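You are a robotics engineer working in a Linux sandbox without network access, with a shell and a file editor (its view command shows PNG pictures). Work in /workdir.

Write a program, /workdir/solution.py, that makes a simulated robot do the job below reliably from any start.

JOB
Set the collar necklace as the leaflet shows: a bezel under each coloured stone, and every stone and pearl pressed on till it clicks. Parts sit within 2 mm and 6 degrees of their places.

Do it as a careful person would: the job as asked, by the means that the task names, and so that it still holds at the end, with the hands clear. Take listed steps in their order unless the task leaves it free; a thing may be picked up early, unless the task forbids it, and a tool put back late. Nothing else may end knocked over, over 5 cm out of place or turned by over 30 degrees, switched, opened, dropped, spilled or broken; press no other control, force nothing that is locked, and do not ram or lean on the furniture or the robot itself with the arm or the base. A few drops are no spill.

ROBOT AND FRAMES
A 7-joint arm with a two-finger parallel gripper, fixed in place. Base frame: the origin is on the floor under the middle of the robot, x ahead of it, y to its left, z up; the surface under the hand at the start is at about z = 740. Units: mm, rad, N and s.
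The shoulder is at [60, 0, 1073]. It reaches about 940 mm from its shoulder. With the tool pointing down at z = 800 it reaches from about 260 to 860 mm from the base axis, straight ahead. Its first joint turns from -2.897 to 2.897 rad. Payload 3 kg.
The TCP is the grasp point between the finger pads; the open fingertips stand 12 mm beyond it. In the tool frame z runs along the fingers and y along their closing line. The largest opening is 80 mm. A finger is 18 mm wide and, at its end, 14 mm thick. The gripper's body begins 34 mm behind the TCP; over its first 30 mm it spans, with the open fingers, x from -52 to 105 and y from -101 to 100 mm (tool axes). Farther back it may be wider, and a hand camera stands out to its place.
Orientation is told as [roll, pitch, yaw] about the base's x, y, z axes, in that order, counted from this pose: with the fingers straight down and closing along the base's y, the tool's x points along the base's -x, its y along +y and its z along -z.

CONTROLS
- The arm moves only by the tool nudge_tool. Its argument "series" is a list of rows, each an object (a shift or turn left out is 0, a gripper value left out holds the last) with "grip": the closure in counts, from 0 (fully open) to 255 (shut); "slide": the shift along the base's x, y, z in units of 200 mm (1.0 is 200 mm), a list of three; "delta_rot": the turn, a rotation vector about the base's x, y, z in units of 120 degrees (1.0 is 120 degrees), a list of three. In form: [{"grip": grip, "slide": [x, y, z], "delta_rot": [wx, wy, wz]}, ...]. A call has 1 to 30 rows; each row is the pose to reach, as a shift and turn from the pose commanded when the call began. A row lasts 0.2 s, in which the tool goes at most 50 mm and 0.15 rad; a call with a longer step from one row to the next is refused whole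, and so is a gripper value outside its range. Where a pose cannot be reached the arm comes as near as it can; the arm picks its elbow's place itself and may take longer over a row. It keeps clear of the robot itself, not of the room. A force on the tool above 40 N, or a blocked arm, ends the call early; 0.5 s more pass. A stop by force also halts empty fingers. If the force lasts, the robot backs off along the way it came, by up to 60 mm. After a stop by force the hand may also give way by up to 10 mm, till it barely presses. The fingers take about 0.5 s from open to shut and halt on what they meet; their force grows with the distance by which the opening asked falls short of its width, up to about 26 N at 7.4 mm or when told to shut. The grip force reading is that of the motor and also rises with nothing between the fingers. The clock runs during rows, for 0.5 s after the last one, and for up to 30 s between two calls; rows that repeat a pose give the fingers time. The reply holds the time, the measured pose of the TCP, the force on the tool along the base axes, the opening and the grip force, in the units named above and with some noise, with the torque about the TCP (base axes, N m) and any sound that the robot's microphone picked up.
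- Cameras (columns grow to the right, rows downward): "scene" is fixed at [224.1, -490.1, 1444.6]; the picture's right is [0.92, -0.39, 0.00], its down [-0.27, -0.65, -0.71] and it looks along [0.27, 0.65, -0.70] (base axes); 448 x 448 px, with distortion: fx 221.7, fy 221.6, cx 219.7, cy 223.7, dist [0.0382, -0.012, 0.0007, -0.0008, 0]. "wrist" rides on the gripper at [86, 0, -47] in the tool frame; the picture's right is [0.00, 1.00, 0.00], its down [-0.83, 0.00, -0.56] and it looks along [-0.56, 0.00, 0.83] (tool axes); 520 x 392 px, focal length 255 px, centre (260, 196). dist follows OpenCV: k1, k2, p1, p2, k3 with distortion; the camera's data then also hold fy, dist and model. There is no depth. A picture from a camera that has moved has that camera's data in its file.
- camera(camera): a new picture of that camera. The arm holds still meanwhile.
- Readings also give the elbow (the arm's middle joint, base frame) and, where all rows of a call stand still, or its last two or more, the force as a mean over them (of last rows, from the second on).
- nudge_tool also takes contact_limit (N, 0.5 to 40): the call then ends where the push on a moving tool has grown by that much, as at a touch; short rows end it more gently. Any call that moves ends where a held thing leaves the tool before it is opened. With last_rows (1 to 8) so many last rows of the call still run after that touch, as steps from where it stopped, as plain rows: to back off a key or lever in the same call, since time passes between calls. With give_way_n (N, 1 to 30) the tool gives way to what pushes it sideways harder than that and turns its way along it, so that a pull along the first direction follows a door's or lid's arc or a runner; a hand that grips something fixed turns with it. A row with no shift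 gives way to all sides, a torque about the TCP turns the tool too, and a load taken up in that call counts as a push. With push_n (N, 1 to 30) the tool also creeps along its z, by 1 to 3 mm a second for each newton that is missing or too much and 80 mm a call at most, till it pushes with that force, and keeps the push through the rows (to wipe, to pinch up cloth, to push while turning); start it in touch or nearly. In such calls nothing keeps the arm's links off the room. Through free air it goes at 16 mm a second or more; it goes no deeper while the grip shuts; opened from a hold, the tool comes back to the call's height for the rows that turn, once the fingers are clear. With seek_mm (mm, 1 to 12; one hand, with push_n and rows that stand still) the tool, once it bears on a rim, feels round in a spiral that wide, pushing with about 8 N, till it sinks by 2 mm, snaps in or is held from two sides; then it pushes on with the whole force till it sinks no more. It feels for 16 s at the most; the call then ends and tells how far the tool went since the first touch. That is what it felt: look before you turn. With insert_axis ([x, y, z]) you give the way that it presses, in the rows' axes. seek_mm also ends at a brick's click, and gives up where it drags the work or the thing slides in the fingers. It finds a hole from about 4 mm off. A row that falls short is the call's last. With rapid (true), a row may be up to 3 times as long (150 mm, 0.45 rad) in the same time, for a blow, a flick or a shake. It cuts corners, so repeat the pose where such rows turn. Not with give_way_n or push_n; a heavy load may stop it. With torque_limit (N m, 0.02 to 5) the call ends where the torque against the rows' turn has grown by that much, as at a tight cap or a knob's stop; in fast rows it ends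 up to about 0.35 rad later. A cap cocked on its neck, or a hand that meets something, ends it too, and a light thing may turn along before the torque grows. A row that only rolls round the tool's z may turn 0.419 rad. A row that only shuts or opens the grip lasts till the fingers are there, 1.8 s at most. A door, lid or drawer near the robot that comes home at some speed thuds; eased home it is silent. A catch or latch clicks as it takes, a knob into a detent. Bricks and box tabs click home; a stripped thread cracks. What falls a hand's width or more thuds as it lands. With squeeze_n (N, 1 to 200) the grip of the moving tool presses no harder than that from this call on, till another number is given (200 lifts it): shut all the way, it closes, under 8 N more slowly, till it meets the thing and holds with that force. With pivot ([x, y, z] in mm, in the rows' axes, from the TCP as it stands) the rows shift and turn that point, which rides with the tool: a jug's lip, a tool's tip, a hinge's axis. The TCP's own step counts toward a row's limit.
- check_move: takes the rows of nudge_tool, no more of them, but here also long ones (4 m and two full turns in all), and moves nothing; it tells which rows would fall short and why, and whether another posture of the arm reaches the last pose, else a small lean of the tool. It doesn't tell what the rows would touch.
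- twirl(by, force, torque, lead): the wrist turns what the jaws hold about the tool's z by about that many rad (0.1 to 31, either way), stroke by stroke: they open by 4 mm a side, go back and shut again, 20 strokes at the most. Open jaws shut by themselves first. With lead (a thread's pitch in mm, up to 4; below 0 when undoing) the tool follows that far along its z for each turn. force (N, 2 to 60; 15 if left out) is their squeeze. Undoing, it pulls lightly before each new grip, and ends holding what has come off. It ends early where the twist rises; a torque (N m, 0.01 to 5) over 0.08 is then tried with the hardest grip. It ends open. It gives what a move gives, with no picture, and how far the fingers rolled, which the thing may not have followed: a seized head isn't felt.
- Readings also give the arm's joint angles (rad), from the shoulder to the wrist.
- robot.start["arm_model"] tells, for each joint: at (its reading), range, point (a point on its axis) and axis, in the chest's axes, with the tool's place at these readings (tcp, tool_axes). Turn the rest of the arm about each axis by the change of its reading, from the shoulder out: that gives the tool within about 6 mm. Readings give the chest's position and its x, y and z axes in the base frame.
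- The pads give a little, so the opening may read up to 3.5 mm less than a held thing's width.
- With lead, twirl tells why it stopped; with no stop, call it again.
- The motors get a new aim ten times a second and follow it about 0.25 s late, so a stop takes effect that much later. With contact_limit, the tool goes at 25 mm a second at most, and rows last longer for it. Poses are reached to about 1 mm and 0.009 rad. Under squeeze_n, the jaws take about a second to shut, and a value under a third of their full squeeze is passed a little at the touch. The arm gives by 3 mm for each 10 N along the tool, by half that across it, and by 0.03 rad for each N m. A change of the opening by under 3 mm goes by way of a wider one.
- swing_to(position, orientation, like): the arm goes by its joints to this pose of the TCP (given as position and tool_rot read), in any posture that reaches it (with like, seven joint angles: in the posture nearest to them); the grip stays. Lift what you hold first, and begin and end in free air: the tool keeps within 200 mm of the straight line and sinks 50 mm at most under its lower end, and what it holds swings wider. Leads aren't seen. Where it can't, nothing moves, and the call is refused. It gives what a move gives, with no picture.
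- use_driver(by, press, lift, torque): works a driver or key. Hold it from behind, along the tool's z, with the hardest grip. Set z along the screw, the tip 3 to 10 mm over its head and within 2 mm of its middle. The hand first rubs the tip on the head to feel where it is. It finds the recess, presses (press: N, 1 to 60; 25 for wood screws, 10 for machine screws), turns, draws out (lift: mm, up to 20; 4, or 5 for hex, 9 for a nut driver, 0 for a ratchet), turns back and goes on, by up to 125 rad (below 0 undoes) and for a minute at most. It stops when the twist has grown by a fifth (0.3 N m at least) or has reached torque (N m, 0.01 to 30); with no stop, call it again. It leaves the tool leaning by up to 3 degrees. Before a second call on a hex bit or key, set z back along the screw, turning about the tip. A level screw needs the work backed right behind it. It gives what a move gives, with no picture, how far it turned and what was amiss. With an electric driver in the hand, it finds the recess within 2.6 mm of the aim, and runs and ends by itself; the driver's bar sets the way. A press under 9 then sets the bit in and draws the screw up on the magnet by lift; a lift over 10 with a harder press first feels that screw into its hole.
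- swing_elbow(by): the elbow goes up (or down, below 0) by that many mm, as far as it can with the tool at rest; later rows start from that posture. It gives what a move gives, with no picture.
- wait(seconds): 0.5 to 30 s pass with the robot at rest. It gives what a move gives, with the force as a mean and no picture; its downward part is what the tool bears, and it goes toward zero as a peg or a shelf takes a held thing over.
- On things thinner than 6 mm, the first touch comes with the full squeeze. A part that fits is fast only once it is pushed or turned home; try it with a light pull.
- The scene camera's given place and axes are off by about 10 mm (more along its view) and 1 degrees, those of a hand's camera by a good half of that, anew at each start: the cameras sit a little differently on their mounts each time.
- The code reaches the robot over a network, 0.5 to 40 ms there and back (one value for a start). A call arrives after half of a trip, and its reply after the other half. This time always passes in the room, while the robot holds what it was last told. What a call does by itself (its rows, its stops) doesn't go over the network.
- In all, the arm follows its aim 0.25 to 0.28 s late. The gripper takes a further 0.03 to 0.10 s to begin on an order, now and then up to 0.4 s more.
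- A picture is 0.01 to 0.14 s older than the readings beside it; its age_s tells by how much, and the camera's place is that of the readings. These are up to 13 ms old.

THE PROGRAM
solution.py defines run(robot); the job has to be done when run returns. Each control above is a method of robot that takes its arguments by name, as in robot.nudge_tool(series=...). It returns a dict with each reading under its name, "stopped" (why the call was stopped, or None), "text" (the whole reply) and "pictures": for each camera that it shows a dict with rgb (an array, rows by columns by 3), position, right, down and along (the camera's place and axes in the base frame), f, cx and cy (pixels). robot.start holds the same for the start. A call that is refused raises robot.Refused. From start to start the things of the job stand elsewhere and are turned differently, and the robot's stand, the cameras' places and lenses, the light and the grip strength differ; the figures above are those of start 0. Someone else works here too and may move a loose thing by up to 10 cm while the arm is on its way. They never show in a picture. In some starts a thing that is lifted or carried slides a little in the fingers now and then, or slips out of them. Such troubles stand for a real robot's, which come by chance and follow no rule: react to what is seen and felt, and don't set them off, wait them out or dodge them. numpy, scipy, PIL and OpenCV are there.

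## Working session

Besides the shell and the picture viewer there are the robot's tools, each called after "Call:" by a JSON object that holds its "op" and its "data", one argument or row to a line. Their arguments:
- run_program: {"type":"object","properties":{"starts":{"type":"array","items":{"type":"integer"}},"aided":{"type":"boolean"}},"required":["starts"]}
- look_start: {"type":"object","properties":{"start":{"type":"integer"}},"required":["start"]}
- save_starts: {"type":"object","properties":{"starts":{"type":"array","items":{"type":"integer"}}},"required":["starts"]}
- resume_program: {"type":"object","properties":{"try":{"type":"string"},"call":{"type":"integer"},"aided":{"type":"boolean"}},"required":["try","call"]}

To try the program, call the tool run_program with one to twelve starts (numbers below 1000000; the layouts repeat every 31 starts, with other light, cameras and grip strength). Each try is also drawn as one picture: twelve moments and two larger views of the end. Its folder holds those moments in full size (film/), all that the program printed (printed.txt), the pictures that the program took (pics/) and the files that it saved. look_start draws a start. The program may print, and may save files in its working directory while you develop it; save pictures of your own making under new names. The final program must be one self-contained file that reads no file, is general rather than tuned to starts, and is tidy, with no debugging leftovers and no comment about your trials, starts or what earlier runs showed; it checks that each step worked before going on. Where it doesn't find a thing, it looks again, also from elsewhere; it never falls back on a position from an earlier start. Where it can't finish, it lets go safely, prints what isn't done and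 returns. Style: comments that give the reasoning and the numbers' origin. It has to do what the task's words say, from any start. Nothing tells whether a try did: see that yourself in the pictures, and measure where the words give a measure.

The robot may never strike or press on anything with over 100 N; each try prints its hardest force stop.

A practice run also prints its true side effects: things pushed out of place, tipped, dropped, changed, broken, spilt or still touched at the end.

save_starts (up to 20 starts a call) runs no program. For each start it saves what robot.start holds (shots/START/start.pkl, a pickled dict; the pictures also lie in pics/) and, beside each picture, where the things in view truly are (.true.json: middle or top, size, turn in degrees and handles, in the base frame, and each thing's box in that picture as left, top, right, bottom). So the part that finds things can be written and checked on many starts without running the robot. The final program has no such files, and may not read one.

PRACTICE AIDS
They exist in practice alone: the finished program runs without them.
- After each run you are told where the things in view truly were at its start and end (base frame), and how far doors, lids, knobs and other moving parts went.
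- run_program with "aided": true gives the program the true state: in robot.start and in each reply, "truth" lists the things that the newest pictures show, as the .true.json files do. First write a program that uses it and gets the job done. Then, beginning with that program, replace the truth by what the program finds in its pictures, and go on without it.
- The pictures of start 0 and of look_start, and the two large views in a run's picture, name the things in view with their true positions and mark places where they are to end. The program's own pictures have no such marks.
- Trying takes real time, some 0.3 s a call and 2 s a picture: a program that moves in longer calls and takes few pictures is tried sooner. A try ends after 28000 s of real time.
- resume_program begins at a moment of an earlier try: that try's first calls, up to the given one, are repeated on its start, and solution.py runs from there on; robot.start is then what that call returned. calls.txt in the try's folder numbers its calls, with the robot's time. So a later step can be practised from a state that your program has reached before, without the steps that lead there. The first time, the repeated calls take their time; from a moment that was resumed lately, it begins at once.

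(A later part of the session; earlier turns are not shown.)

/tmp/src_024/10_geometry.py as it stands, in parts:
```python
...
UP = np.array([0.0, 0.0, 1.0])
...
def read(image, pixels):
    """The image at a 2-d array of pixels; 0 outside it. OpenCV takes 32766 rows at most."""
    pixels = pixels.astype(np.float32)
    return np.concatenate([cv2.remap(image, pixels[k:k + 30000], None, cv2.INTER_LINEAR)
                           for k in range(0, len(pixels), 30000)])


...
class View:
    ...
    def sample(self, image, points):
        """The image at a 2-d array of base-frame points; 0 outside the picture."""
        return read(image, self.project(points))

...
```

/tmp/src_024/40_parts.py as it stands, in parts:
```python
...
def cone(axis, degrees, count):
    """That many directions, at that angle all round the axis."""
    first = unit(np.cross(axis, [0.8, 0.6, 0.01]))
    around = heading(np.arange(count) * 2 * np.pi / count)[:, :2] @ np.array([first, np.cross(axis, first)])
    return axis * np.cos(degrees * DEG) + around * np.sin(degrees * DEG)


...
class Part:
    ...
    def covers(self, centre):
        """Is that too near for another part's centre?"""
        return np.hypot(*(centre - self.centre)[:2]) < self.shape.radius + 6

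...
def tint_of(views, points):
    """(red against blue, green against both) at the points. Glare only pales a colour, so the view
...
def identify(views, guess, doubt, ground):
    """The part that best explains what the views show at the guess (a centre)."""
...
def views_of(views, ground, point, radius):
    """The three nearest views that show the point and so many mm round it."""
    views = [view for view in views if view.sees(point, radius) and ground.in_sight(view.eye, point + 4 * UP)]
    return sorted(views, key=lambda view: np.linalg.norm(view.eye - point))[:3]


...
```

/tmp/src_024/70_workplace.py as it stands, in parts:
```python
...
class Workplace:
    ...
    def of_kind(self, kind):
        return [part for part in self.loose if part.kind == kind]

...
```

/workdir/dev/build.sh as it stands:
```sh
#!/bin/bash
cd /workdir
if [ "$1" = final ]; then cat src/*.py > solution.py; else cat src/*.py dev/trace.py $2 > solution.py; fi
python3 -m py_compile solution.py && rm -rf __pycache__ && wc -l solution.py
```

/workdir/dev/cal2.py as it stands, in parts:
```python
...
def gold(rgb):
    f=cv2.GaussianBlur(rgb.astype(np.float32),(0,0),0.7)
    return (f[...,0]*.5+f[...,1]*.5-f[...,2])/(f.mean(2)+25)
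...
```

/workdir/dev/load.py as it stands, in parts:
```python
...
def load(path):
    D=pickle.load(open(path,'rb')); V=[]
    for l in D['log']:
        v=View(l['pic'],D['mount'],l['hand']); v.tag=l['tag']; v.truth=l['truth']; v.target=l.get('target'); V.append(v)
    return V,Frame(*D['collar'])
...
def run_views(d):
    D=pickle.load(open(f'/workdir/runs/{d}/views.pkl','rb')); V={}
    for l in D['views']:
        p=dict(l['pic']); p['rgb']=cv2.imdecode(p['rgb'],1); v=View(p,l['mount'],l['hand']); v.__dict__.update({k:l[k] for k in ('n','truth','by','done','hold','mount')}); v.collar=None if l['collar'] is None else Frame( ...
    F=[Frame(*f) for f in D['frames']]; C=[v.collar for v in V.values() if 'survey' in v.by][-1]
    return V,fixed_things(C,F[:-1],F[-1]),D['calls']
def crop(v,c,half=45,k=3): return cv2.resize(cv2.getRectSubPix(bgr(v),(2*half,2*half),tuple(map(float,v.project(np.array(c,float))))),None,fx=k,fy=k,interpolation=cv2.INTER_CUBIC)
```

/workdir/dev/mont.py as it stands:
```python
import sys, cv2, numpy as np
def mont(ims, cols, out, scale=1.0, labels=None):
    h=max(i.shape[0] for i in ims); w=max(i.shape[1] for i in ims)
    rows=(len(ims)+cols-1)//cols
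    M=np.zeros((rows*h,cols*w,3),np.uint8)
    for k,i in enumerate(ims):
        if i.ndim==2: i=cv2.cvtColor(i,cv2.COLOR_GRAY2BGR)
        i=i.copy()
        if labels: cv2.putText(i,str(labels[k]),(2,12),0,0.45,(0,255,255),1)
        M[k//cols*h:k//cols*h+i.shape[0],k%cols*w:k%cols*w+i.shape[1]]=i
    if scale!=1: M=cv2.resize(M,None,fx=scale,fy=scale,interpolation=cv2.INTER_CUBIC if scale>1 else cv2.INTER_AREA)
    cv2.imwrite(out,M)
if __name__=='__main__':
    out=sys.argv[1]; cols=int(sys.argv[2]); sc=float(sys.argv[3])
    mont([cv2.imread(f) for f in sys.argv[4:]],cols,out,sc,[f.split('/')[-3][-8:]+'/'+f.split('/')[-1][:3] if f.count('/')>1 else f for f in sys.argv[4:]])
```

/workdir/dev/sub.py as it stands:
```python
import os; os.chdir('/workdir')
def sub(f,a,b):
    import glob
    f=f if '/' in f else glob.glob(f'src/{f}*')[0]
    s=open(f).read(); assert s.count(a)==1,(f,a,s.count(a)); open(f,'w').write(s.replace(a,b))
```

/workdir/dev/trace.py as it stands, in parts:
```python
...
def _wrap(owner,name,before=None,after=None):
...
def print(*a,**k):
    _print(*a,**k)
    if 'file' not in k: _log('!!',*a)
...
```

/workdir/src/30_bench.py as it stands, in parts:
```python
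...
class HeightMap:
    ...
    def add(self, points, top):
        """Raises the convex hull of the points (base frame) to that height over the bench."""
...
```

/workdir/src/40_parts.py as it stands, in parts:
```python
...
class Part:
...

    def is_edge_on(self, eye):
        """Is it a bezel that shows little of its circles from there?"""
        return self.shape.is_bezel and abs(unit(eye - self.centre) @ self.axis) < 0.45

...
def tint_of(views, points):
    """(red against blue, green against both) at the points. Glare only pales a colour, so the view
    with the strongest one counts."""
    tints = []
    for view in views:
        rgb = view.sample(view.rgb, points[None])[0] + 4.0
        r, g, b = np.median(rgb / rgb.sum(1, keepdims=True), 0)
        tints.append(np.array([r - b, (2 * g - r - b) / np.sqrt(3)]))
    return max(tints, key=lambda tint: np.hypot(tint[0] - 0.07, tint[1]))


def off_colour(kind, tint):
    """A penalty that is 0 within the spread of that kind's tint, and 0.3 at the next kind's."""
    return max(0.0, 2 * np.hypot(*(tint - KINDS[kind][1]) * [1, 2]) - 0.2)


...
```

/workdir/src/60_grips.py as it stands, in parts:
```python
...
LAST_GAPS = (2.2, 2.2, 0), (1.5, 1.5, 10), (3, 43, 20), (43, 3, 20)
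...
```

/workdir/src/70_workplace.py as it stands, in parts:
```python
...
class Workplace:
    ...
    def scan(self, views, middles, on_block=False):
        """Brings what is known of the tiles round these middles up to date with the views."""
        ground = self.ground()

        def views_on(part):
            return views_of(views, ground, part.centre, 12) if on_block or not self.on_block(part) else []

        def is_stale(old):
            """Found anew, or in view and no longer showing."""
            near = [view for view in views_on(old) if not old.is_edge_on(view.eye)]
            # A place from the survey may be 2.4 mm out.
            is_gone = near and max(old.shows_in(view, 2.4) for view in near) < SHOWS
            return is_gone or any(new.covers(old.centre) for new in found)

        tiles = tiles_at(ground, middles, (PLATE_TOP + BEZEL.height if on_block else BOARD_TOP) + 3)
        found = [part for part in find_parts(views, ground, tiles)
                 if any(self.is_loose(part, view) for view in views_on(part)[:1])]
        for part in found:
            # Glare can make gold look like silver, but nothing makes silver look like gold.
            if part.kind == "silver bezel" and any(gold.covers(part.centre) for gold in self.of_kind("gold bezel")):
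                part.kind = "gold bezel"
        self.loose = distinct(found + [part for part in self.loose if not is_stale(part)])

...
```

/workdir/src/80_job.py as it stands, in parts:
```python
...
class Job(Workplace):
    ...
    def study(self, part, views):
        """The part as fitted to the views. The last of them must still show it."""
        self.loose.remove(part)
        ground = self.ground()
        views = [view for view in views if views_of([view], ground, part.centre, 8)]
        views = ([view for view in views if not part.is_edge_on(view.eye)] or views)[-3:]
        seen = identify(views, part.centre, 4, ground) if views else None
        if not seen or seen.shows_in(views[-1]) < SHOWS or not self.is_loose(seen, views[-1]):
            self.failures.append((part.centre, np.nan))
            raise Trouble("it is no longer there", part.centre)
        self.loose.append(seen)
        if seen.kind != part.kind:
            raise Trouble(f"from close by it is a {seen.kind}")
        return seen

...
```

View /tmp/m.png

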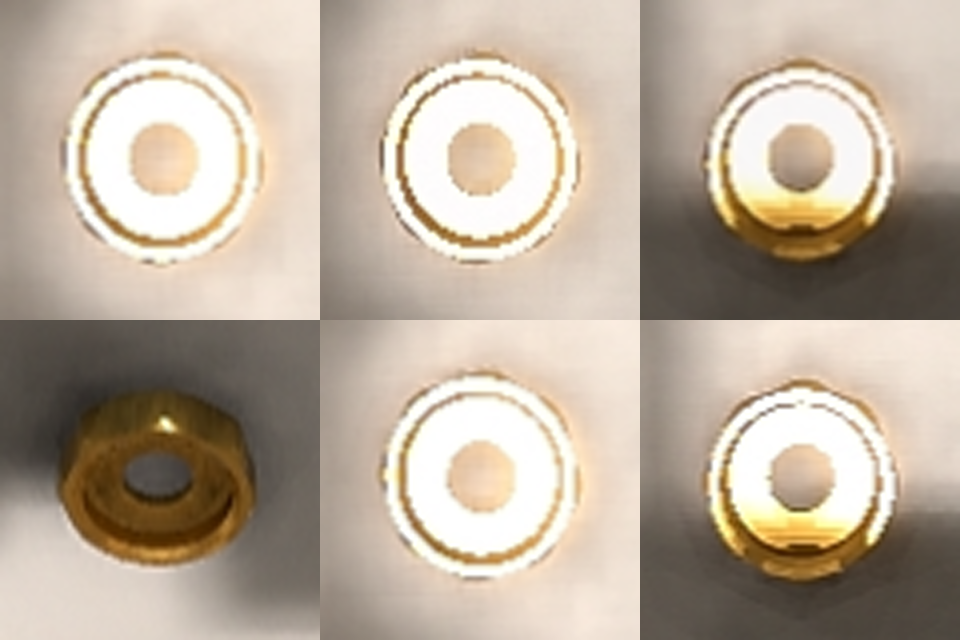

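```bash
cd /workdir; export OMP_NUM_THREADS=1 OPENBLAS_NUM_THREADS=1; python3 - <<'E'
exec(open('/workdir/dev/sub.py').read())
sub('40','''    with the strongest one counts."""
    tints = []
    for view in views:
        rgb = view.sample(view.rgb, points[None])[0] + 4.0
        r, g, b = np.median(rgb / rgb.sum(1, keepdims=True), 0)
        tints.append(np.array([r - b, (2 * g - r - b) / np.sqrt(3)]))
    return max(tints, key=lambda tint: np.hypot(tint[0] - 0.07, tint[1]))
''','''    with the strongest one counts. None if it blinds every view: red and green are then both at their limit."""
    tints = []
    for view in views:
        rgb = view.sample(view.rgb, points[None])[0] + 4.0
        r, g, b = np.median(rgb / rgb.sum(1, keepdims=True), 0)
        if np.median(rgb[:, :2]) < 250:
            tints.append(np.array([r - b, (2 * g - r - b) / np.sqrt(3)]))
    return max(tints, key=lambda tint: np.hypot(tint[0] - 0.07, tint[1]), default=None)
'''.replace('np.median(rgb[:, :2]) < 250','np.median(rgb[:, :2].min(1)) < 245'))
sub('40','''    """A penalty that is 0 within the spread of that kind's tint, and 0.3 at the next kind's."""
''','''    """A penalty that is 0 within the spread of that kind's tint, and 0.3 at the next kind's. Only metal and
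    pearls blind the camera; a small bezel that does so counts as silver till it is seen to be gold."""
    if tint is None:
        return 0.0 if kind in ("large gold bezel", "silver bezel", "pearl") else 0.3
''')
sub('70','''        for part in found:
            # Glare can make gold look like silver, but nothing makes silver look like gold.
            if part.kind == "silver bezel" and any(gold.covers(part.centre) for gold in self.of_kind("gold bezel")):
                part.kind = "gold bezel"
''','''        for part in found:
            part.recall_gold(self.loose)
''')
sub('40','''    def is_edge_on(self, eye):
''','''    def recall_gold(self, earlier):
        """Glare can make gold look like silver, but nothing makes silver look like gold."""
        if self.kind == "silver bezel" and any(p.kind == "gold bezel" and p.covers(self.centre) for p in earlier):
            self.kind = "gold bezel"

    def is_edge_on(self, eye):
''')
sub('80','''        self.loose.append(seen)
        if seen.kind''','''        seen.recall_gold([part])
        self.loose.append(seen)
        if seen.kind''')
E
cat > /tmp/a.py <<'E'
exec(open('/workdir/dev/load.py').read())
import collections
from multiprocessing import Pool
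def one(d):
    try: V,G,calls=run_views(d)
    except Exception as e: return []
    out=[]; n=0
    for v in V.values():
        if 'calibrate' in v.by or v.collar is None: continue
        for t in v.truth:
            if not('snap' in t['name'] or 'bezel' in t['name']) or t['centre'][2]>760: continue
            c=np.array(t['centre'],float)
            if np.linalg.norm(v.eye-c)>300 or not views_of([v],G,c,12): continue
            n+=1
            if tint_of([v],c+np.vstack([r*cone(UP,90,12) for r in (6.5,8)])) is None:
                q=identify([v],c,4,G); out.append((d,v.n,t['name'],q.kind,round(q.score,2),round(float(np.linalg.norm(q.centre-c)),1)))
    return out+[n]
R=[os.path.basename(os.path.dirname(p)) for p in sorted(glob.glob('runs/0[123]*/views.pkl')) if os.path.basename(os.path.dirname(p))[:3] in('018','019','023','025','031')]
with Pool(2) as P: O=sum(P.map(one,R),[])
print(len(R),sum(o for o in O if isinstance(o,int))); O=[o for o in O if not isinstance(o,int)]
print(collections.Counter((o[2],o[3]) for o in O))
for o in O:
    if ('large' in o[2])!=('large' in o[3]) or o[2].split()[-1]!=o[3].split()[-1] or o[2]=='large bezel': print(o)
E
time python3 /tmp/a.py | head -50
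```

```text
39 5857
Counter({('bezel', 'silver bezel'): 103, ('bezel', 'large gold bezel'): 4, ('large bezel', 'large gold bezel'): 4, ('snap pearl', 'pearl'): 1})
('018_start68', 30, 'bezel', 'large gold bezel', np.float64(0.87), 0.7)
('019_start100', 32, 'bezel', 'large gold bezel', np.float64(0.65), 0.8)
('019_start106', 30, 'large bezel', 'large gold bezel', np.float64(1.01), 0.9)
('019_start107', 30, 'large bezel', 'large gold bezel', np.float64(0.87), 1.2)
('019_start95', 32, 'large bezel', 'large gold bezel', np.float64(1.0), 0.9)
('019_start98', 30, 'large bezel', 'large gold bezel', np.float64(0.9), 0.4)
('023_start133', 33, 'bezel', 'large gold bezel', np.float64(0.68), 0.5)
('023_start94', 23, 'bezel', 'large gold bezel', np.float64(0.52), 2.6)
real	0m20.068s
user	0m28.270s
sys	0m2.749s
```

```bash
cd /workdir; export OMP_NUM_THREADS=1 OPENBLAS_NUM_THREADS=1; sed -i "s/q=identify(\[v\],c,4,G); out.append.*/a,b=(fit_part(k,[v],c,4,G) for k in ('silver bezel','large gold bezel')); out.append((d,v.n,t['name'],round(a.score,2),round(b.score,2),round(b.score-a.score*np.sqrt(13.5\/16.5),2)))/" /tmp/a.py; sed -i '/^print(collections/,$d' /tmp/a.py; cat >> /tmp/a.py <<'E'
for o in sorted(O,key=lambda o:-o[5])[:14]: print(*o)
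E
python3 /tmp/a.py
```

```text
39 5857
019_start106 30 large bezel 0.49 1.01 0.56
019_start95 32 large bezel 0.6 1.0 0.47
019_start98 30 large bezel 0.51 0.9 0.43
019_start107 30 large bezel 0.67 0.87 0.26
019_start100 32 bezel 0.64 0.65 0.08
018_start68 30 bezel 0.89 0.87 0.07
023_start133 33 bezel 0.71 0.68 0.03
019_start102 30 bezel 0.8 0.75 0.02
023_start138 35 bezel 0.72 0.64 -0.01
019_start107 32 bezel 0.76 0.67 -0.02
023_start94 35 bezel 0.7 0.6 -0.03
018_start62 32 bezel 0.88 0.76 -0.04
018_start68 32 bezel 0.55 0.47 -0.04
018_start66 24 bezel 0.53 0.43 -0.05
```

```bash
cd /workdir; python3 - <<'E'
exec(open('/workdir/dev/sub.py').read())
sub('40','''    """A penalty that is 0 within the spread of that kind's tint, and 0.3 at the next kind's. Only metal and
    pearls blind the camera; a small bezel that does so counts as silver till it is seen to be gold."""
    if tint is None:
        return 0.0 if kind in ("large gold bezel", "silver bezel", "pearl") else 0.3
''','''    """A penalty that is 0 within the spread of that kind's tint, and 0.3 at the next kind's."""
    if tint is None:
        # Only metal and pearls blind the camera. A small bezel counts as silver till it is seen to be gold,
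        # and its halo makes it look larger than it is.
        return {"silver bezel": 0.0, "pearl": 0.0, "large gold bezel": 0.15}.get(kind, 0.3)
''')
E
awk 'length>119' src/*.py; dev/build.sh
```

```text
1868 solution.py
```

Call:
{"op": "run_program", "data": {
  "starts": [24,55,25,56],
  "aided": true
}}

```text
start 24: the program ran to its end; ended at 564 s after 415 calls; force stops 0; side effects: none; picture: runs/032_start24/film.png
truly, at the start (base frame, mm): bezel middle [637.0, 343.0, 750.0], turned 0.0 degrees; bezel middle [607.0, 265.0, 750.0], turned 120.0 degrees; bezel middle [286.0, 708.0, 750.0], turned 83.0 degrees; large bezel middle [688.0, 103.0, 744.0], turned -50.0 degrees; bezel middle [513.0, 291.0, 750.0], turned -109.0 degrees; bezel middle [772.0, 302.0, 748.0], turned 49.0 degrees; snap stone middle [341.0, 730.0, 755.0], turned -166.0 degrees; snap stone middle [249.0, 544.0, 755.0], turned 32.0 degrees; snap stone middle [370.0, 613.0, 752.0], turned -69.0 degrees; large snap stone middle [523.0, 225.0, 749.0], turned -33.0 degrees; snap stone middle [722.0, 144.0, 749.0], turned -114.0 degrees; snap stone middle [673.0, 407.0, 751.0], turned 72.0 degrees; snap pearl middle [830.0, 257.0, 747.0], turned 34.0 degrees; snap pearl middle [116.0, 611.0, 747.0], turned -14.0 degrees; collar necklace middle [451.0, 472.0, 769.0], turned -45.0 degrees; setting block middle [453.0, 474.0, 756.0], turned -45.0 degrees
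truly, at the end (base frame, mm): bezel middle [375.0, 453.0, 770.0], turned -30.0 degrees; bezel middle [475.0, 387.0, 770.0], turned 120.0 degrees; bezel middle [515.0, 393.0, 770.0], turned 33.0 degrees; large bezel middle [399.0, 419.0, 770.0], turned -138.0 degrees; bezel middle [434.0, 396.0, 770.0], turned -69.0 degrees; bezel middle [366.0, 494.0, 770.0], turned 115.0 degrees; bezel middle [372.0, 535.0, 770.0], turned 99.0 degrees; snap stone middle [516.0, 393.0, 778.0], turned -168.0 degrees; snap stone middle [474.0, 386.0, 778.0], turned 32.0 degrees; snap stone middle [434.0, 395.0, 778.0], turned -67.0 degrees; large snap stone middle [399.0, 418.0, 779.0], turned -29.0 degrees; snap stone middle [375.0, 453.0, 778.0], turned -84.0 degrees; snap stone middle [366.0, 493.0, 778.0], turned 123.0 degrees; snap stone middle [372.0, 535.0, 778.0], turned 71.0 degrees; snap pearl middle [441.0, 427.0, 776.0], turned 35.0 degrees; snap pearl middle [490.0, 419.0, 776.0], turned 32.0 degrees
truly, parts that move: white carton back bottom flap turns from 90 (shut) to 0 (open) degrees: 0 at the start, 0 to 0 on the way, 0 at the end; white carton front bottom flap turns from 90 (shut) to 0 (open) degrees: 0 at the start, 0 to 0 on the way, 0 at the end; white carton left bottom flap turns from 90 (shut) to 0 (open) degrees: 0 at the start, 0 to 0 on the way, 0 at the end
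gold bezel for stud 5: the fingers can't take it where it lies
gold bezel for stud 5: the fingers can't take it where it lies
18 of 18 parts are set.
wall 665 sim 563.6

start 55: the program ran to its end; ended at 571 s after 422 calls; force stops 0; side effects: none; picture: runs/032_start55/film.png
truly, at the start (base frame, mm): bezel middle [637.0, 343.0, 750.0], turned 0.0 degrees; bezel middle [607.0, 265.0, 750.0], turned 120.0 degrees; bezel middle [286.0, 708.0, 750.0], turned 83.0 degrees; large bezel middle [688.0, 103.0, 744.0], turned -50.0 degrees; bezel middle [513.0, 291.0, 750.0], turned -109.0 degrees; bezel middle [326.0, 833.0, 744.0], turned 84.0 degrees; bezel middle [772.0, 302.0, 748.0], turned 49.0 degrees; snap stone middle [341.0, 730.0, 755.0], turned -166.0 degrees; snap stone middle [249.0, 544.0, 755.0], turned 32.0 degrees; snap stone middle [370.0, 613.0, 752.0], turned -69.0 degrees; large snap stone middle [523.0, 225.0, 749.0], turned -33.0 degrees; snap stone middle [722.0, 144.0, 749.0], turned -114.0 degrees; snap stone middle [170.0, 707.0, 755.0], turned 112.0 degrees; snap stone middle [673.0, 407.0, 751.0], turned 72.0 degrees; snap pearl middle [830.0, 257.0, 747.0], turned 34.0 degrees; snap pearl middle [260.0, 790.0, 753.0], turned -17.0 degrees
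truly, at the end (base frame, mm): bezel middle [376.0, 453.0, 770.0], turned -79.0 degrees; bezel middle [474.0, 386.0, 770.0], turned 120.0 degrees; bezel middle [517.0, 393.0, 770.0], turned 33.0 degrees; large bezel middle [398.0, 418.0, 770.0], turned -142.0 degrees; bezel middle [434.0, 395.0, 770.0], turned -158.0 degrees; bezel middle [366.0, 493.0, 770.0], turned 9.0 degrees; bezel middle [372.0, 535.0, 770.0], turned 97.0 degrees; snap stone middle [516.0, 393.0, 778.0], turned -161.0 degrees; snap stone middle [366.0, 493.0, 778.0], turned 43.0 degrees; snap stone middle [434.0, 395.0, 778.0], turned -67.0 degrees; large snap stone middle [399.0, 418.0, 779.0], turned -31.0 degrees; snap stone middle [375.0, 453.0, 778.0], turned -74.0 degrees; snap stone middle [475.0, 386.0, 778.0], turned 103.0 degrees; snap stone middle [372.0, 535.0, 778.0], turned 71.0 degrees; snap pearl middle [407.0, 460.0, 776.0], turned 33.0 degrees; snap pearl middle [490.0, 419.0, 776.0], turned 24.0 degrees
gold bezel for stud 5: the fingers can't take it where it lies
gold bezel for stud 5: the fingers can't take it where it lies
gold bezel for stud 5: it is no longer there
18 of 18 parts are set.
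wall 679 sim 570.6

start 25: the program ran to its end; ended at 527 s after 387 calls; force stops 0; side effects: none; picture: runs/032_start25/film.png
truly, at the start (base frame, mm): bezel middle [541.0, 365.0, 750.0], turned 127.0 degrees; bezel middle [614.0, 238.0, 750.0], turned -70.0 degrees; bezel middle [106.0, 833.0, 744.0], turned -94.0 degrees; large bezel middle [620.0, 96.0, 744.0], turned -170.0 degrees; bezel middle [450.0, 116.0, 744.0], turned -158.0 degrees; bezel middle [181.0, 521.0, 750.0], turned -123.0 degrees; bezel middle [434.0, 283.0, 750.0], turned 12.0 degrees; snap stone middle [37.0, 756.0, 749.0], turned 129.0 degrees; snap stone middle [85.0, 612.0, 755.0], turned 172.0 degrees; snap stone middle [72.0, 670.0, 755.0], turned 134.0 degrees; large snap stone middle [400.0, 203.0, 749.0], turned 111.0 degrees; snap stone middle [477.0, 227.0, 755.0], turned -72.0 degrees; snap stone middle [247.0, 621.0, 755.0], turned -68.0 degrees; snap stone middle [350.0, 238.0, 749.0], turned -65.0 degrees; snap pearl middle [754.0, 250.0, 747.0], turned 44.0 degrees; snap pearl middle [135.0, 785.0, 747.0], turned 100.0 degrees
truly, at the end (base frame, mm): bezel middle [327.0, 360.0, 770.0], turned -152.0 degrees; bezel middle [259.0, 459.0, 770.0], turned -69.0 degrees; bezel middle [266.0, 500.0, 770.0], turned -163.0 degrees; large bezel middle [293.0, 384.0, 770.0], turned 100.0 degrees; bezel middle [269.0, 418.0, 770.0], turned 123.0 degrees; bezel middle [369.0, 351.0, 770.0], turned -124.0 degrees; bezel middle [409.0, 357.0, 770.0], turned 73.0 degrees; snap stone middle [266.0, 500.0, 778.0], turned 126.0 degrees; snap stone middle [260.0, 458.0, 778.0], turned -178.0 degrees; snap stone middle [269.0, 418.0, 778.0], turned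 164.0 degrees; large snap stone middle [293.0, 383.0, 779.0], turned 114.0 degrees; snap stone middle [327.0, 360.0, 778.0], turned -111.0 degrees; snap stone middle [368.0, 351.0, 778.0], turned -76.0 degrees; snap stone middle [410.0, 357.0, 778.0], turned -64.0 degrees; snap pearl middle [292.0, 474.0, 776.0], turned -5.0 degrees; snap pearl middle [301.0, 425.0, 776.0], turned 100.0 degrees
18 of 18 parts are set.
wall 624 sim 527.2

start 56: the program ran to its end; ended at 544 s after 420 calls; force stops 0; side effects: none; picture: runs/032_start56/film.png
truly, at the start (base frame, mm): bezel middle [541.0, 365.0, 750.0], turned 127.0 degrees; bezel middle [614.0, 238.0, 750.0], turned -70.0 degrees; bezel middle [106.0, 833.0, 744.0], turned -94.0 degrees; large bezel middle [620.0, 96.0, 744.0], turned -170.0 degrees; bezel middle [450.0, 116.0, 744.0], turned -158.0 degrees; bezel middle [181.0, 521.0, 750.0], turned -123.0 degrees; bezel middle [434.0, 283.0, 750.0], turned 12.0 degrees; snap stone middle [37.0, 756.0, 749.0], turned 129.0 degrees; snap stone middle [85.0, 612.0, 755.0], turned 172.0 degrees; snap stone middle [72.0, 670.0, 755.0], turned 134.0 degrees; large snap stone middle [400.0, 203.0, 749.0], turned 111.0 degrees; snap stone middle [477.0, 227.0, 755.0], turned -72.0 degrees; snap pearl middle [754.0, 250.0, 747.0], turned 44.0 degrees; bead board middle [552.0, 261.0, 743.0], turned -51.0 degrees; collar necklace middle [345.0, 436.0, 769.0], turned -45.0 degrees; setting block middle [346.0, 438.0, 756.0], turned -45.0 degrees
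truly, at the end (base frame, mm): bezel middle [328.0, 360.0, 770.0], turned -153.0 degrees; bezel middle [260.0, 458.0, 770.0], turned -69.0 degrees; bezel middle [266.0, 500.0, 770.0], turned -94.0 degrees; large bezel middle [293.0, 383.0, 770.0], turned -170.0 degrees; bezel middle [270.0, 417.0, 770.0], turned 164.0 degrees; bezel middle [369.0, 351.0, 770.0], turned -122.0 degrees; bezel middle [410.0, 357.0, 770.0], turned 2.0 degrees; snap stone middle [266.0, 499.0, 778.0], turned 129.0 degrees; snap stone middle [260.0, 458.0, 778.0], turned -178.0 degrees; snap stone middle [269.0, 417.0, 778.0], turned 174.0 degrees; large snap stone middle [293.0, 383.0, 779.0], turned 113.0 degrees; snap stone middle [328.0, 360.0, 778.0], turned -108.0 degrees; snap stone middle [369.0, 351.0, 778.0], turned -76.0 degrees; snap stone middle [410.0, 358.0, 778.0], turned -64.0 degrees; snap pearl middle [335.0, 392.0, 776.0], turned 44.0 degrees; snap pearl middle [301.0, 425.0, 776.0], turned 44.0 degrees
silver bezel for stud 4: it is no longer there
18 of 18 parts are set.
wall 663 sim 543.8
```

```bash
cd /workdir; cat > dev/aside.py <<'E'

# ---- test: off-centre grasps on purpose ----
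_pg=plan_grasp; _used=set()
def plan_grasp(arm,room,part,failed,**k):
    n=len(_S['job'].done)
    if not k and n not in _used:
        r=_pg(arm,room,part,failed,gaps=LAST_GAPS[2:])
        if r: return r
    return _pg(arm,room,part,failed,**k)
_wrap(Job,'pick',after=lambda r,s,*a:_used.add(len(s.done)))
E
dev/build.sh x dev/aside.py; python3 - <<'E'
from PIL import Image
import glob
m=Image.new('RGB',(4*400,3*400))
for k,s in enumerate(range(16,28)):
    f=Image.open(f'/workdir/runs/024_start{s}/film.png').convert('RGB')
    P=sorted(glob.glob(f'/workdir/runs/024_start{s}/pics/*wrist.png'))
    a=Image.open(P[-2]).convert('RGB').crop((90,20,430,224)).resize((400,240),Image.BICUBIC)
    b=f.crop((800,830,1160,974)).rotate(180).resize((400,160),Image.BICUBIC)
    m.paste(a,(k%4*400,k//4*400)); m.paste(b,(k%4*400,k//4*400+240))
m.save('/tmp/m.png')
E
```

```text
1878 solution.py
```

View /tmp/m.png

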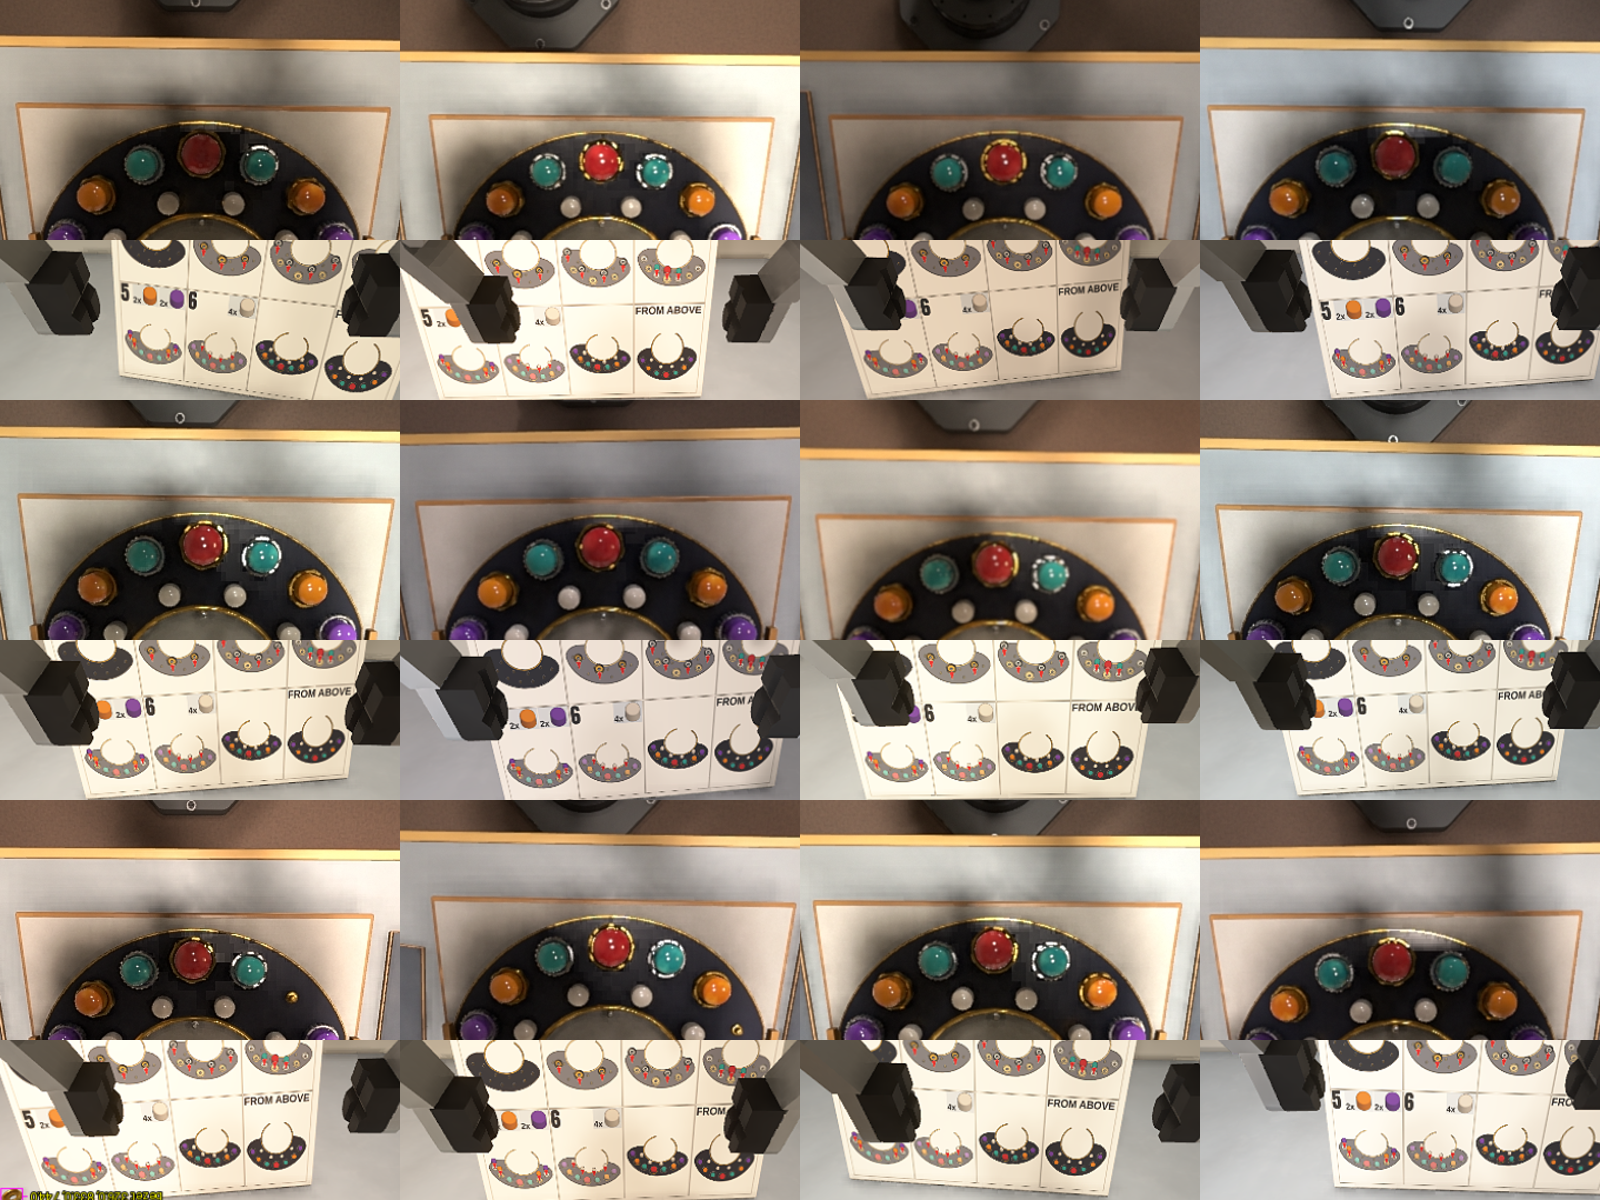

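Call:
{"op": "run_program", "data": {
  "starts": [48,51],
  "aided": true
}}

```text
start 48: the program ran to its end; ended at 522 s after 415 calls; force stops 1, the hardest at 40 N; side effects: none; picture: runs/033_start48/film.png
truly, at the start (base frame, mm): bezel middle [428.0, -97.0, 747.0], turned 76.0 degrees; bezel middle [613.0, -98.0, 750.0], turned 79.0 degrees; bezel middle [557.0, 490.0, 750.0], turned 25.0 degrees; large bezel middle [552.0, -131.0, 750.0], turned -50.0 degrees; bezel middle [699.0, -92.0, 744.0], turned 53.0 degrees; bezel middle [520.0, 549.0, 748.0], turned 179.0 degrees; bezel middle [479.0, -10.0, 748.0], turned -133.0 degrees; snap stone middle [481.0, 504.0, 755.0], turned -41.0 degrees; snap stone middle [484.0, 427.0, 755.0], turned -111.0 degrees; snap stone middle [522.0, 604.0, 749.0], turned -163.0 degrees; large snap stone middle [645.0, -54.0, 755.0], turned 8.0 degrees; snap stone middle [571.0, -27.0, 755.0], turned -179.0 degrees; snap stone middle [431.0, 529.0, 749.0], turned -99.0 degrees; snap stone middle [464.0, -281.0, 749.0], turned 131.0 degrees; snap pearl middle [687.0, 389.0, 747.0], turned -165.0 degrees; snap pearl middle [405.0, 478.0, 747.0], turned 92.0 degrees
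truly, at the end (base frame, mm): bezel middle [486.0, 123.0, 770.0], turned 149.0 degrees; bezel middle [508.0, 87.0, 770.0], turned 72.0 degrees; bezel middle [486.0, 204.0, 770.0], turned -45.0 degrees; large bezel middle [478.0, 164.0, 770.0], turned -38.0 degrees; bezel middle [541.0, 265.0, 770.0], turned 102.0 degrees; bezel middle [508.0, 240.0, 770.0], turned 154.0 degrees; bezel middle [543.0, 63.0, 770.0], turned -71.0 degrees; snap stone middle [543.0, 63.0, 778.0], turned -39.0 degrees; snap stone middle [509.0, 87.0, 778.0], turned -118.0 degrees; snap stone middle [485.0, 205.0, 778.0], turned -106.0 degrees; large snap stone middle [478.0, 163.0, 779.0], turned 4.0 degrees; snap stone middle [486.0, 123.0, 778.0], turned 141.0 degrees; snap stone middle [507.0, 240.0, 778.0], turned -97.0 degrees; snap stone middle [541.0, 265.0, 778.0], turned 140.0 degrees; snap pearl middle [514.0, 140.0, 776.0], turned -108.0 degrees; snap pearl middle [543.0, 100.0, 776.0], turned -126.0 degrees
silver bezel for stud 2: the fingers shut to 0 mm, not 27
teal stone for stud 4: the part slipped out of the fingers
18 of 18 parts are set.
wall 640 sim 522.2

start 51: the program ran to its end; ended at 544 s after 428 calls; force stops 0; side effects: none; picture: runs/033_start51/film.png
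truly, at the start (base frame, mm): bezel middle [750.0, 241.0, 744.0], turned 156.0 degrees; bezel middle [599.0, 447.0, 744.0], turned -66.0 degrees; bezel middle [157.0, 771.0, 750.0], turned -17.0 degrees; large bezel middle [432.0, 288.0, 749.0], turned 47.0 degrees; bezel middle [595.0, 262.0, 750.0], turned 127.0 degrees; bezel middle [74.0, 736.0, 744.0], turned -41.0 degrees; bezel middle [638.0, 118.0, 744.0], turned 111.0 degrees; snap stone middle [59.0, 643.0, 755.0], turned 106.0 degrees; snap stone middle [62.0, 585.0, 749.0], turned -24.0 degrees; snap stone middle [27.0, 709.0, 749.0], turned -66.0 degrees; large snap stone middle [539.0, 154.0, 753.0], turned -122.0 degrees; snap stone middle [652.0, 322.0, 755.0], turned 22.0 degrees; snap stone middle [-9.0, 658.0, 749.0], turned 122.0 degrees; snap stone middle [468.0, 199.0, 749.0], turned -136.0 degrees; snap pearl middle [270.0, 806.0, 747.0], turned 61.0 degrees; snap pearl middle [146.0, 514.0, 747.0], turned 5.0 degrees
truly, at the end (base frame, mm): bezel middle [302.0, 535.0, 770.0], turned -158.0 degrees; bezel middle [404.0, 386.0, 770.0], turned -62.0 degrees; bezel middle [445.0, 393.0, 770.0], turned -77.0 degrees; large bezel middle [328.0, 419.0, 770.0], turned 58.0 degrees; bezel middle [362.0, 396.0, 770.0], turned -132.0 degrees; bezel middle [295.0, 494.0, 770.0], turned -96.0 degrees; bezel middle [305.0, 453.0, 770.0], turned 37.0 degrees; snap stone middle [445.0, 393.0, 778.0], turned 118.0 degrees; snap stone middle [404.0, 386.0, 778.0], turned -36.0 degrees; snap stone middle [304.0, 453.0, 778.0], turned -23.0 degrees; large snap stone middle [328.0, 418.0, 779.0], turned -115.0 degrees; snap stone middle [363.0, 395.0, 778.0], turned -30.0 degrees; snap stone middle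 [295.0, 493.0, 778.0], turned 123.0 degrees; snap stone middle [301.0, 535.0, 778.0], turned -136.0 degrees; snap pearl middle [370.0, 427.0, 776.0], turned -79.0 degrees; snap pearl middle [336.0, 460.0, 776.0], turned 72.0 degrees
pearl for stud 8: the fingers shut to 0 mm, not 15
18 of 18 parts are set.
wall 662 sim 543.9
```

```bash
cd /workdir && cat dev/build.sh && dev/build.sh final && wc -l solution.py && awk 'length>119' solution.py | wc -l && python -c "import ast;ast.parse(open('solution.py').read())" && grep -n -i -E "trial|\btry\b.*#|start [0-9]|earlier run|debug|truth|open\(|pickle|imwrite" solution.py | head -30
```

```text
#!/bin/bash
cd /workdir
if [ "$1" = final ]; then cat src/*.py > solution.py; else cat src/*.py dev/trace.py $2 > solution.py; fi
python3 -m py_compile solution.py && rm -rf __pycache__ && wc -l solution.py
1776 solution.py
1776 solution.py
0
```

```bash
cd /workdir && ls runs | tail -30 && ls && grep -n -i "stop" runs/033_start48/log.txt | head -30
```

```text
023_start133
023_start136
023_start138
023_start94
024_start16
024_start17
024_start18
024_start19
024_start20
024_start21
024_start22
024_start23
024_start24
024_start25
024_start26
024_start27
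025_start24
025_start25
026_start24
027_start25
028_start25
029_start25
030_start25
031_start24
032_start24
032_start25
032_start55
032_start56
033_start48
033_start51
dev
pics
runs
shots
solution.py
src
start0
view
59:[  73   89.2]    call {'contact_limit': 9} pos [-82.1, -76.9, 39.7] F [1.9, -0.3, 0.9] w 25.5 43.6 heard None | stopped in row 10: CONTACT
78:[  93  114.9]    call {'contact_limit': 9} pos [-81.4, 76.7, 42.2] F [0.6, 1.0, 0.8] w 26.7 44.2 heard None | stopped in row 10: CONTACT
95:[ 111  137.7]    call {'contact_limit': 9} pos [-48.5, -99.9, 46.4] F [-1.3, 1.3, 1.7] w 25.3 43.6 heard None | stopped in row 10: CONTACT
96:[ 112  140.1]    call {'push_n': 10, 'seek_mm': 3, 'insert_axis': [0, 0, -1]} pos [-48.5, -96.6, 42.0] F [-0.3, 0.2, 0.3] w 25.3 44.4 heard None | stopped in row 3: it sank and bears again, or is held from two sides; the commanded pose is now the measured one
105:[ 122  162.5]    call {} pos [-169.1, -242.7, 21.5] F [-2.1, 0.3, 6.4] w 0.0 33.7 heard None | stopped in row 1: the force on the tool passed its limit at 40 N (the readings are from after the stop); the commanded pose is now the measured one
173:[ 197  258.2]    call {'contact_limit': 9} pos [-111.3, -0.3, 48.7] F [-1.1, -0.7, 1.4] w 23.5 43.8 heard snap | stopped in row 5: CONTACT
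191:[ 216  279.5]    call {'contact_limit': 9} pos [-103.7, -40.7, 52.0] F [-1.1, -1.7, 0.7] w 17.9 43.9 heard None | stopped in row 5: CONTACT
192:[ 217  280.9]    call {'push_n': 10, 'seek_mm': 3, 'insert_axis': [0, 0, -1]} pos [-104.0, -40.9, 48.8] F [-0.3, -1.2, -0.1] w 17.9 43.7 heard snap | stopped in row 3: it sank and bears again, or is held from two sides; the commanded pose is now the measured one
203:[ 229  296.8]    call {} pos [-89.1, 205.8, 65.0] F [2.5, -6.0, 2.3] w 0.0 33.8 heard None | stopped in row 7: the held thing left the tool; the commanded pose is now the measured one
223:[ 251  323.7]    call {'contact_limit': 9} pos [-103.6, 40.7, 52.6] F [-0.7, -0.4, 1.7] w 17.9 44.3 heard None | stopped in row 4: CONTACT
224:[ 252  325.0]    call {'push_n': 10, 'seek_mm': 3, 'insert_axis': [0, 0, -1]} pos [-104.4, 40.5, 48.9] F [0.9, 0.9, 0.3] w 17.9 43.8 heard snap | stopped in row 3: it sank and bears again, or is held from two sides; the commanded pose is now the measured one
240:[ 269  345.8]    call {'contact_limit': 9} pos [-80.7, -76.7, 48.5] F [0.3, -0.6, 0.6] w 17.9 43.9 heard snap | stopped in row 5: CONTACT
256:[ 286  366.9]    call {'contact_limit': 9} pos [-82.5, 76.1, 48.0] F [-0.9, 0.4, 1.2] w 18.1 44.2 heard snap | stopped in row 5: CONTACT
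291:[ 323  412.6]    call {'contact_limit': 9} pos [-47.2, 100.7, 52.2] F [-1.0, -0.6, 0.5] w 18.1 44.2 heard None | stopped in row 5: CONTACT
292:[ 324  414.3]    call {'push_n': 10, 'seek_mm': 3, 'insert_axis': [0, 0, -1]} pos [-47.9, 101.0, 49.4] F [-0.1, 1.0, -1.8] w 18.1 43.7 heard snap | stopped in row 3: it sank and bears again, or is held from two sides; the commanded pose is now the measured one
330:[ 364  459.2]    call {'contact_limit': 9} pos [-77.7, -23.5, 43.9] F [0.4, -1.6, -0.6] w 13.5 43.7 heard snap | stopped in row 5: CONTACT
348:[ 383  480.8]    call {'contact_limit': 9} pos [-76.3, 23.6, 49.0] F [-2.4, -1.8, 2.7] w 13.6 44.0 heard None | stopped in row 5: CONTACT
349:[ 384  482.3]    call {'push_n': 10, 'seek_mm': 3, 'insert_axis': [0, 0, -1]} pos [-78.1, 22.8, 44.8] F [-0.7, -1.3, 0.8] w 13.6 43.7 heard snap | stopped in row 3: it sank and bears again, or is held from two sides; the commanded pose is now the measured one
367:[ 403  505.2]    call {'contact_limit': 9} pos [-47.4, 64.4, 44.4] F [0.2, 0.5, 1.1] w 13.7 44.0 heard snap | stopped in row 5: CONTACT
```

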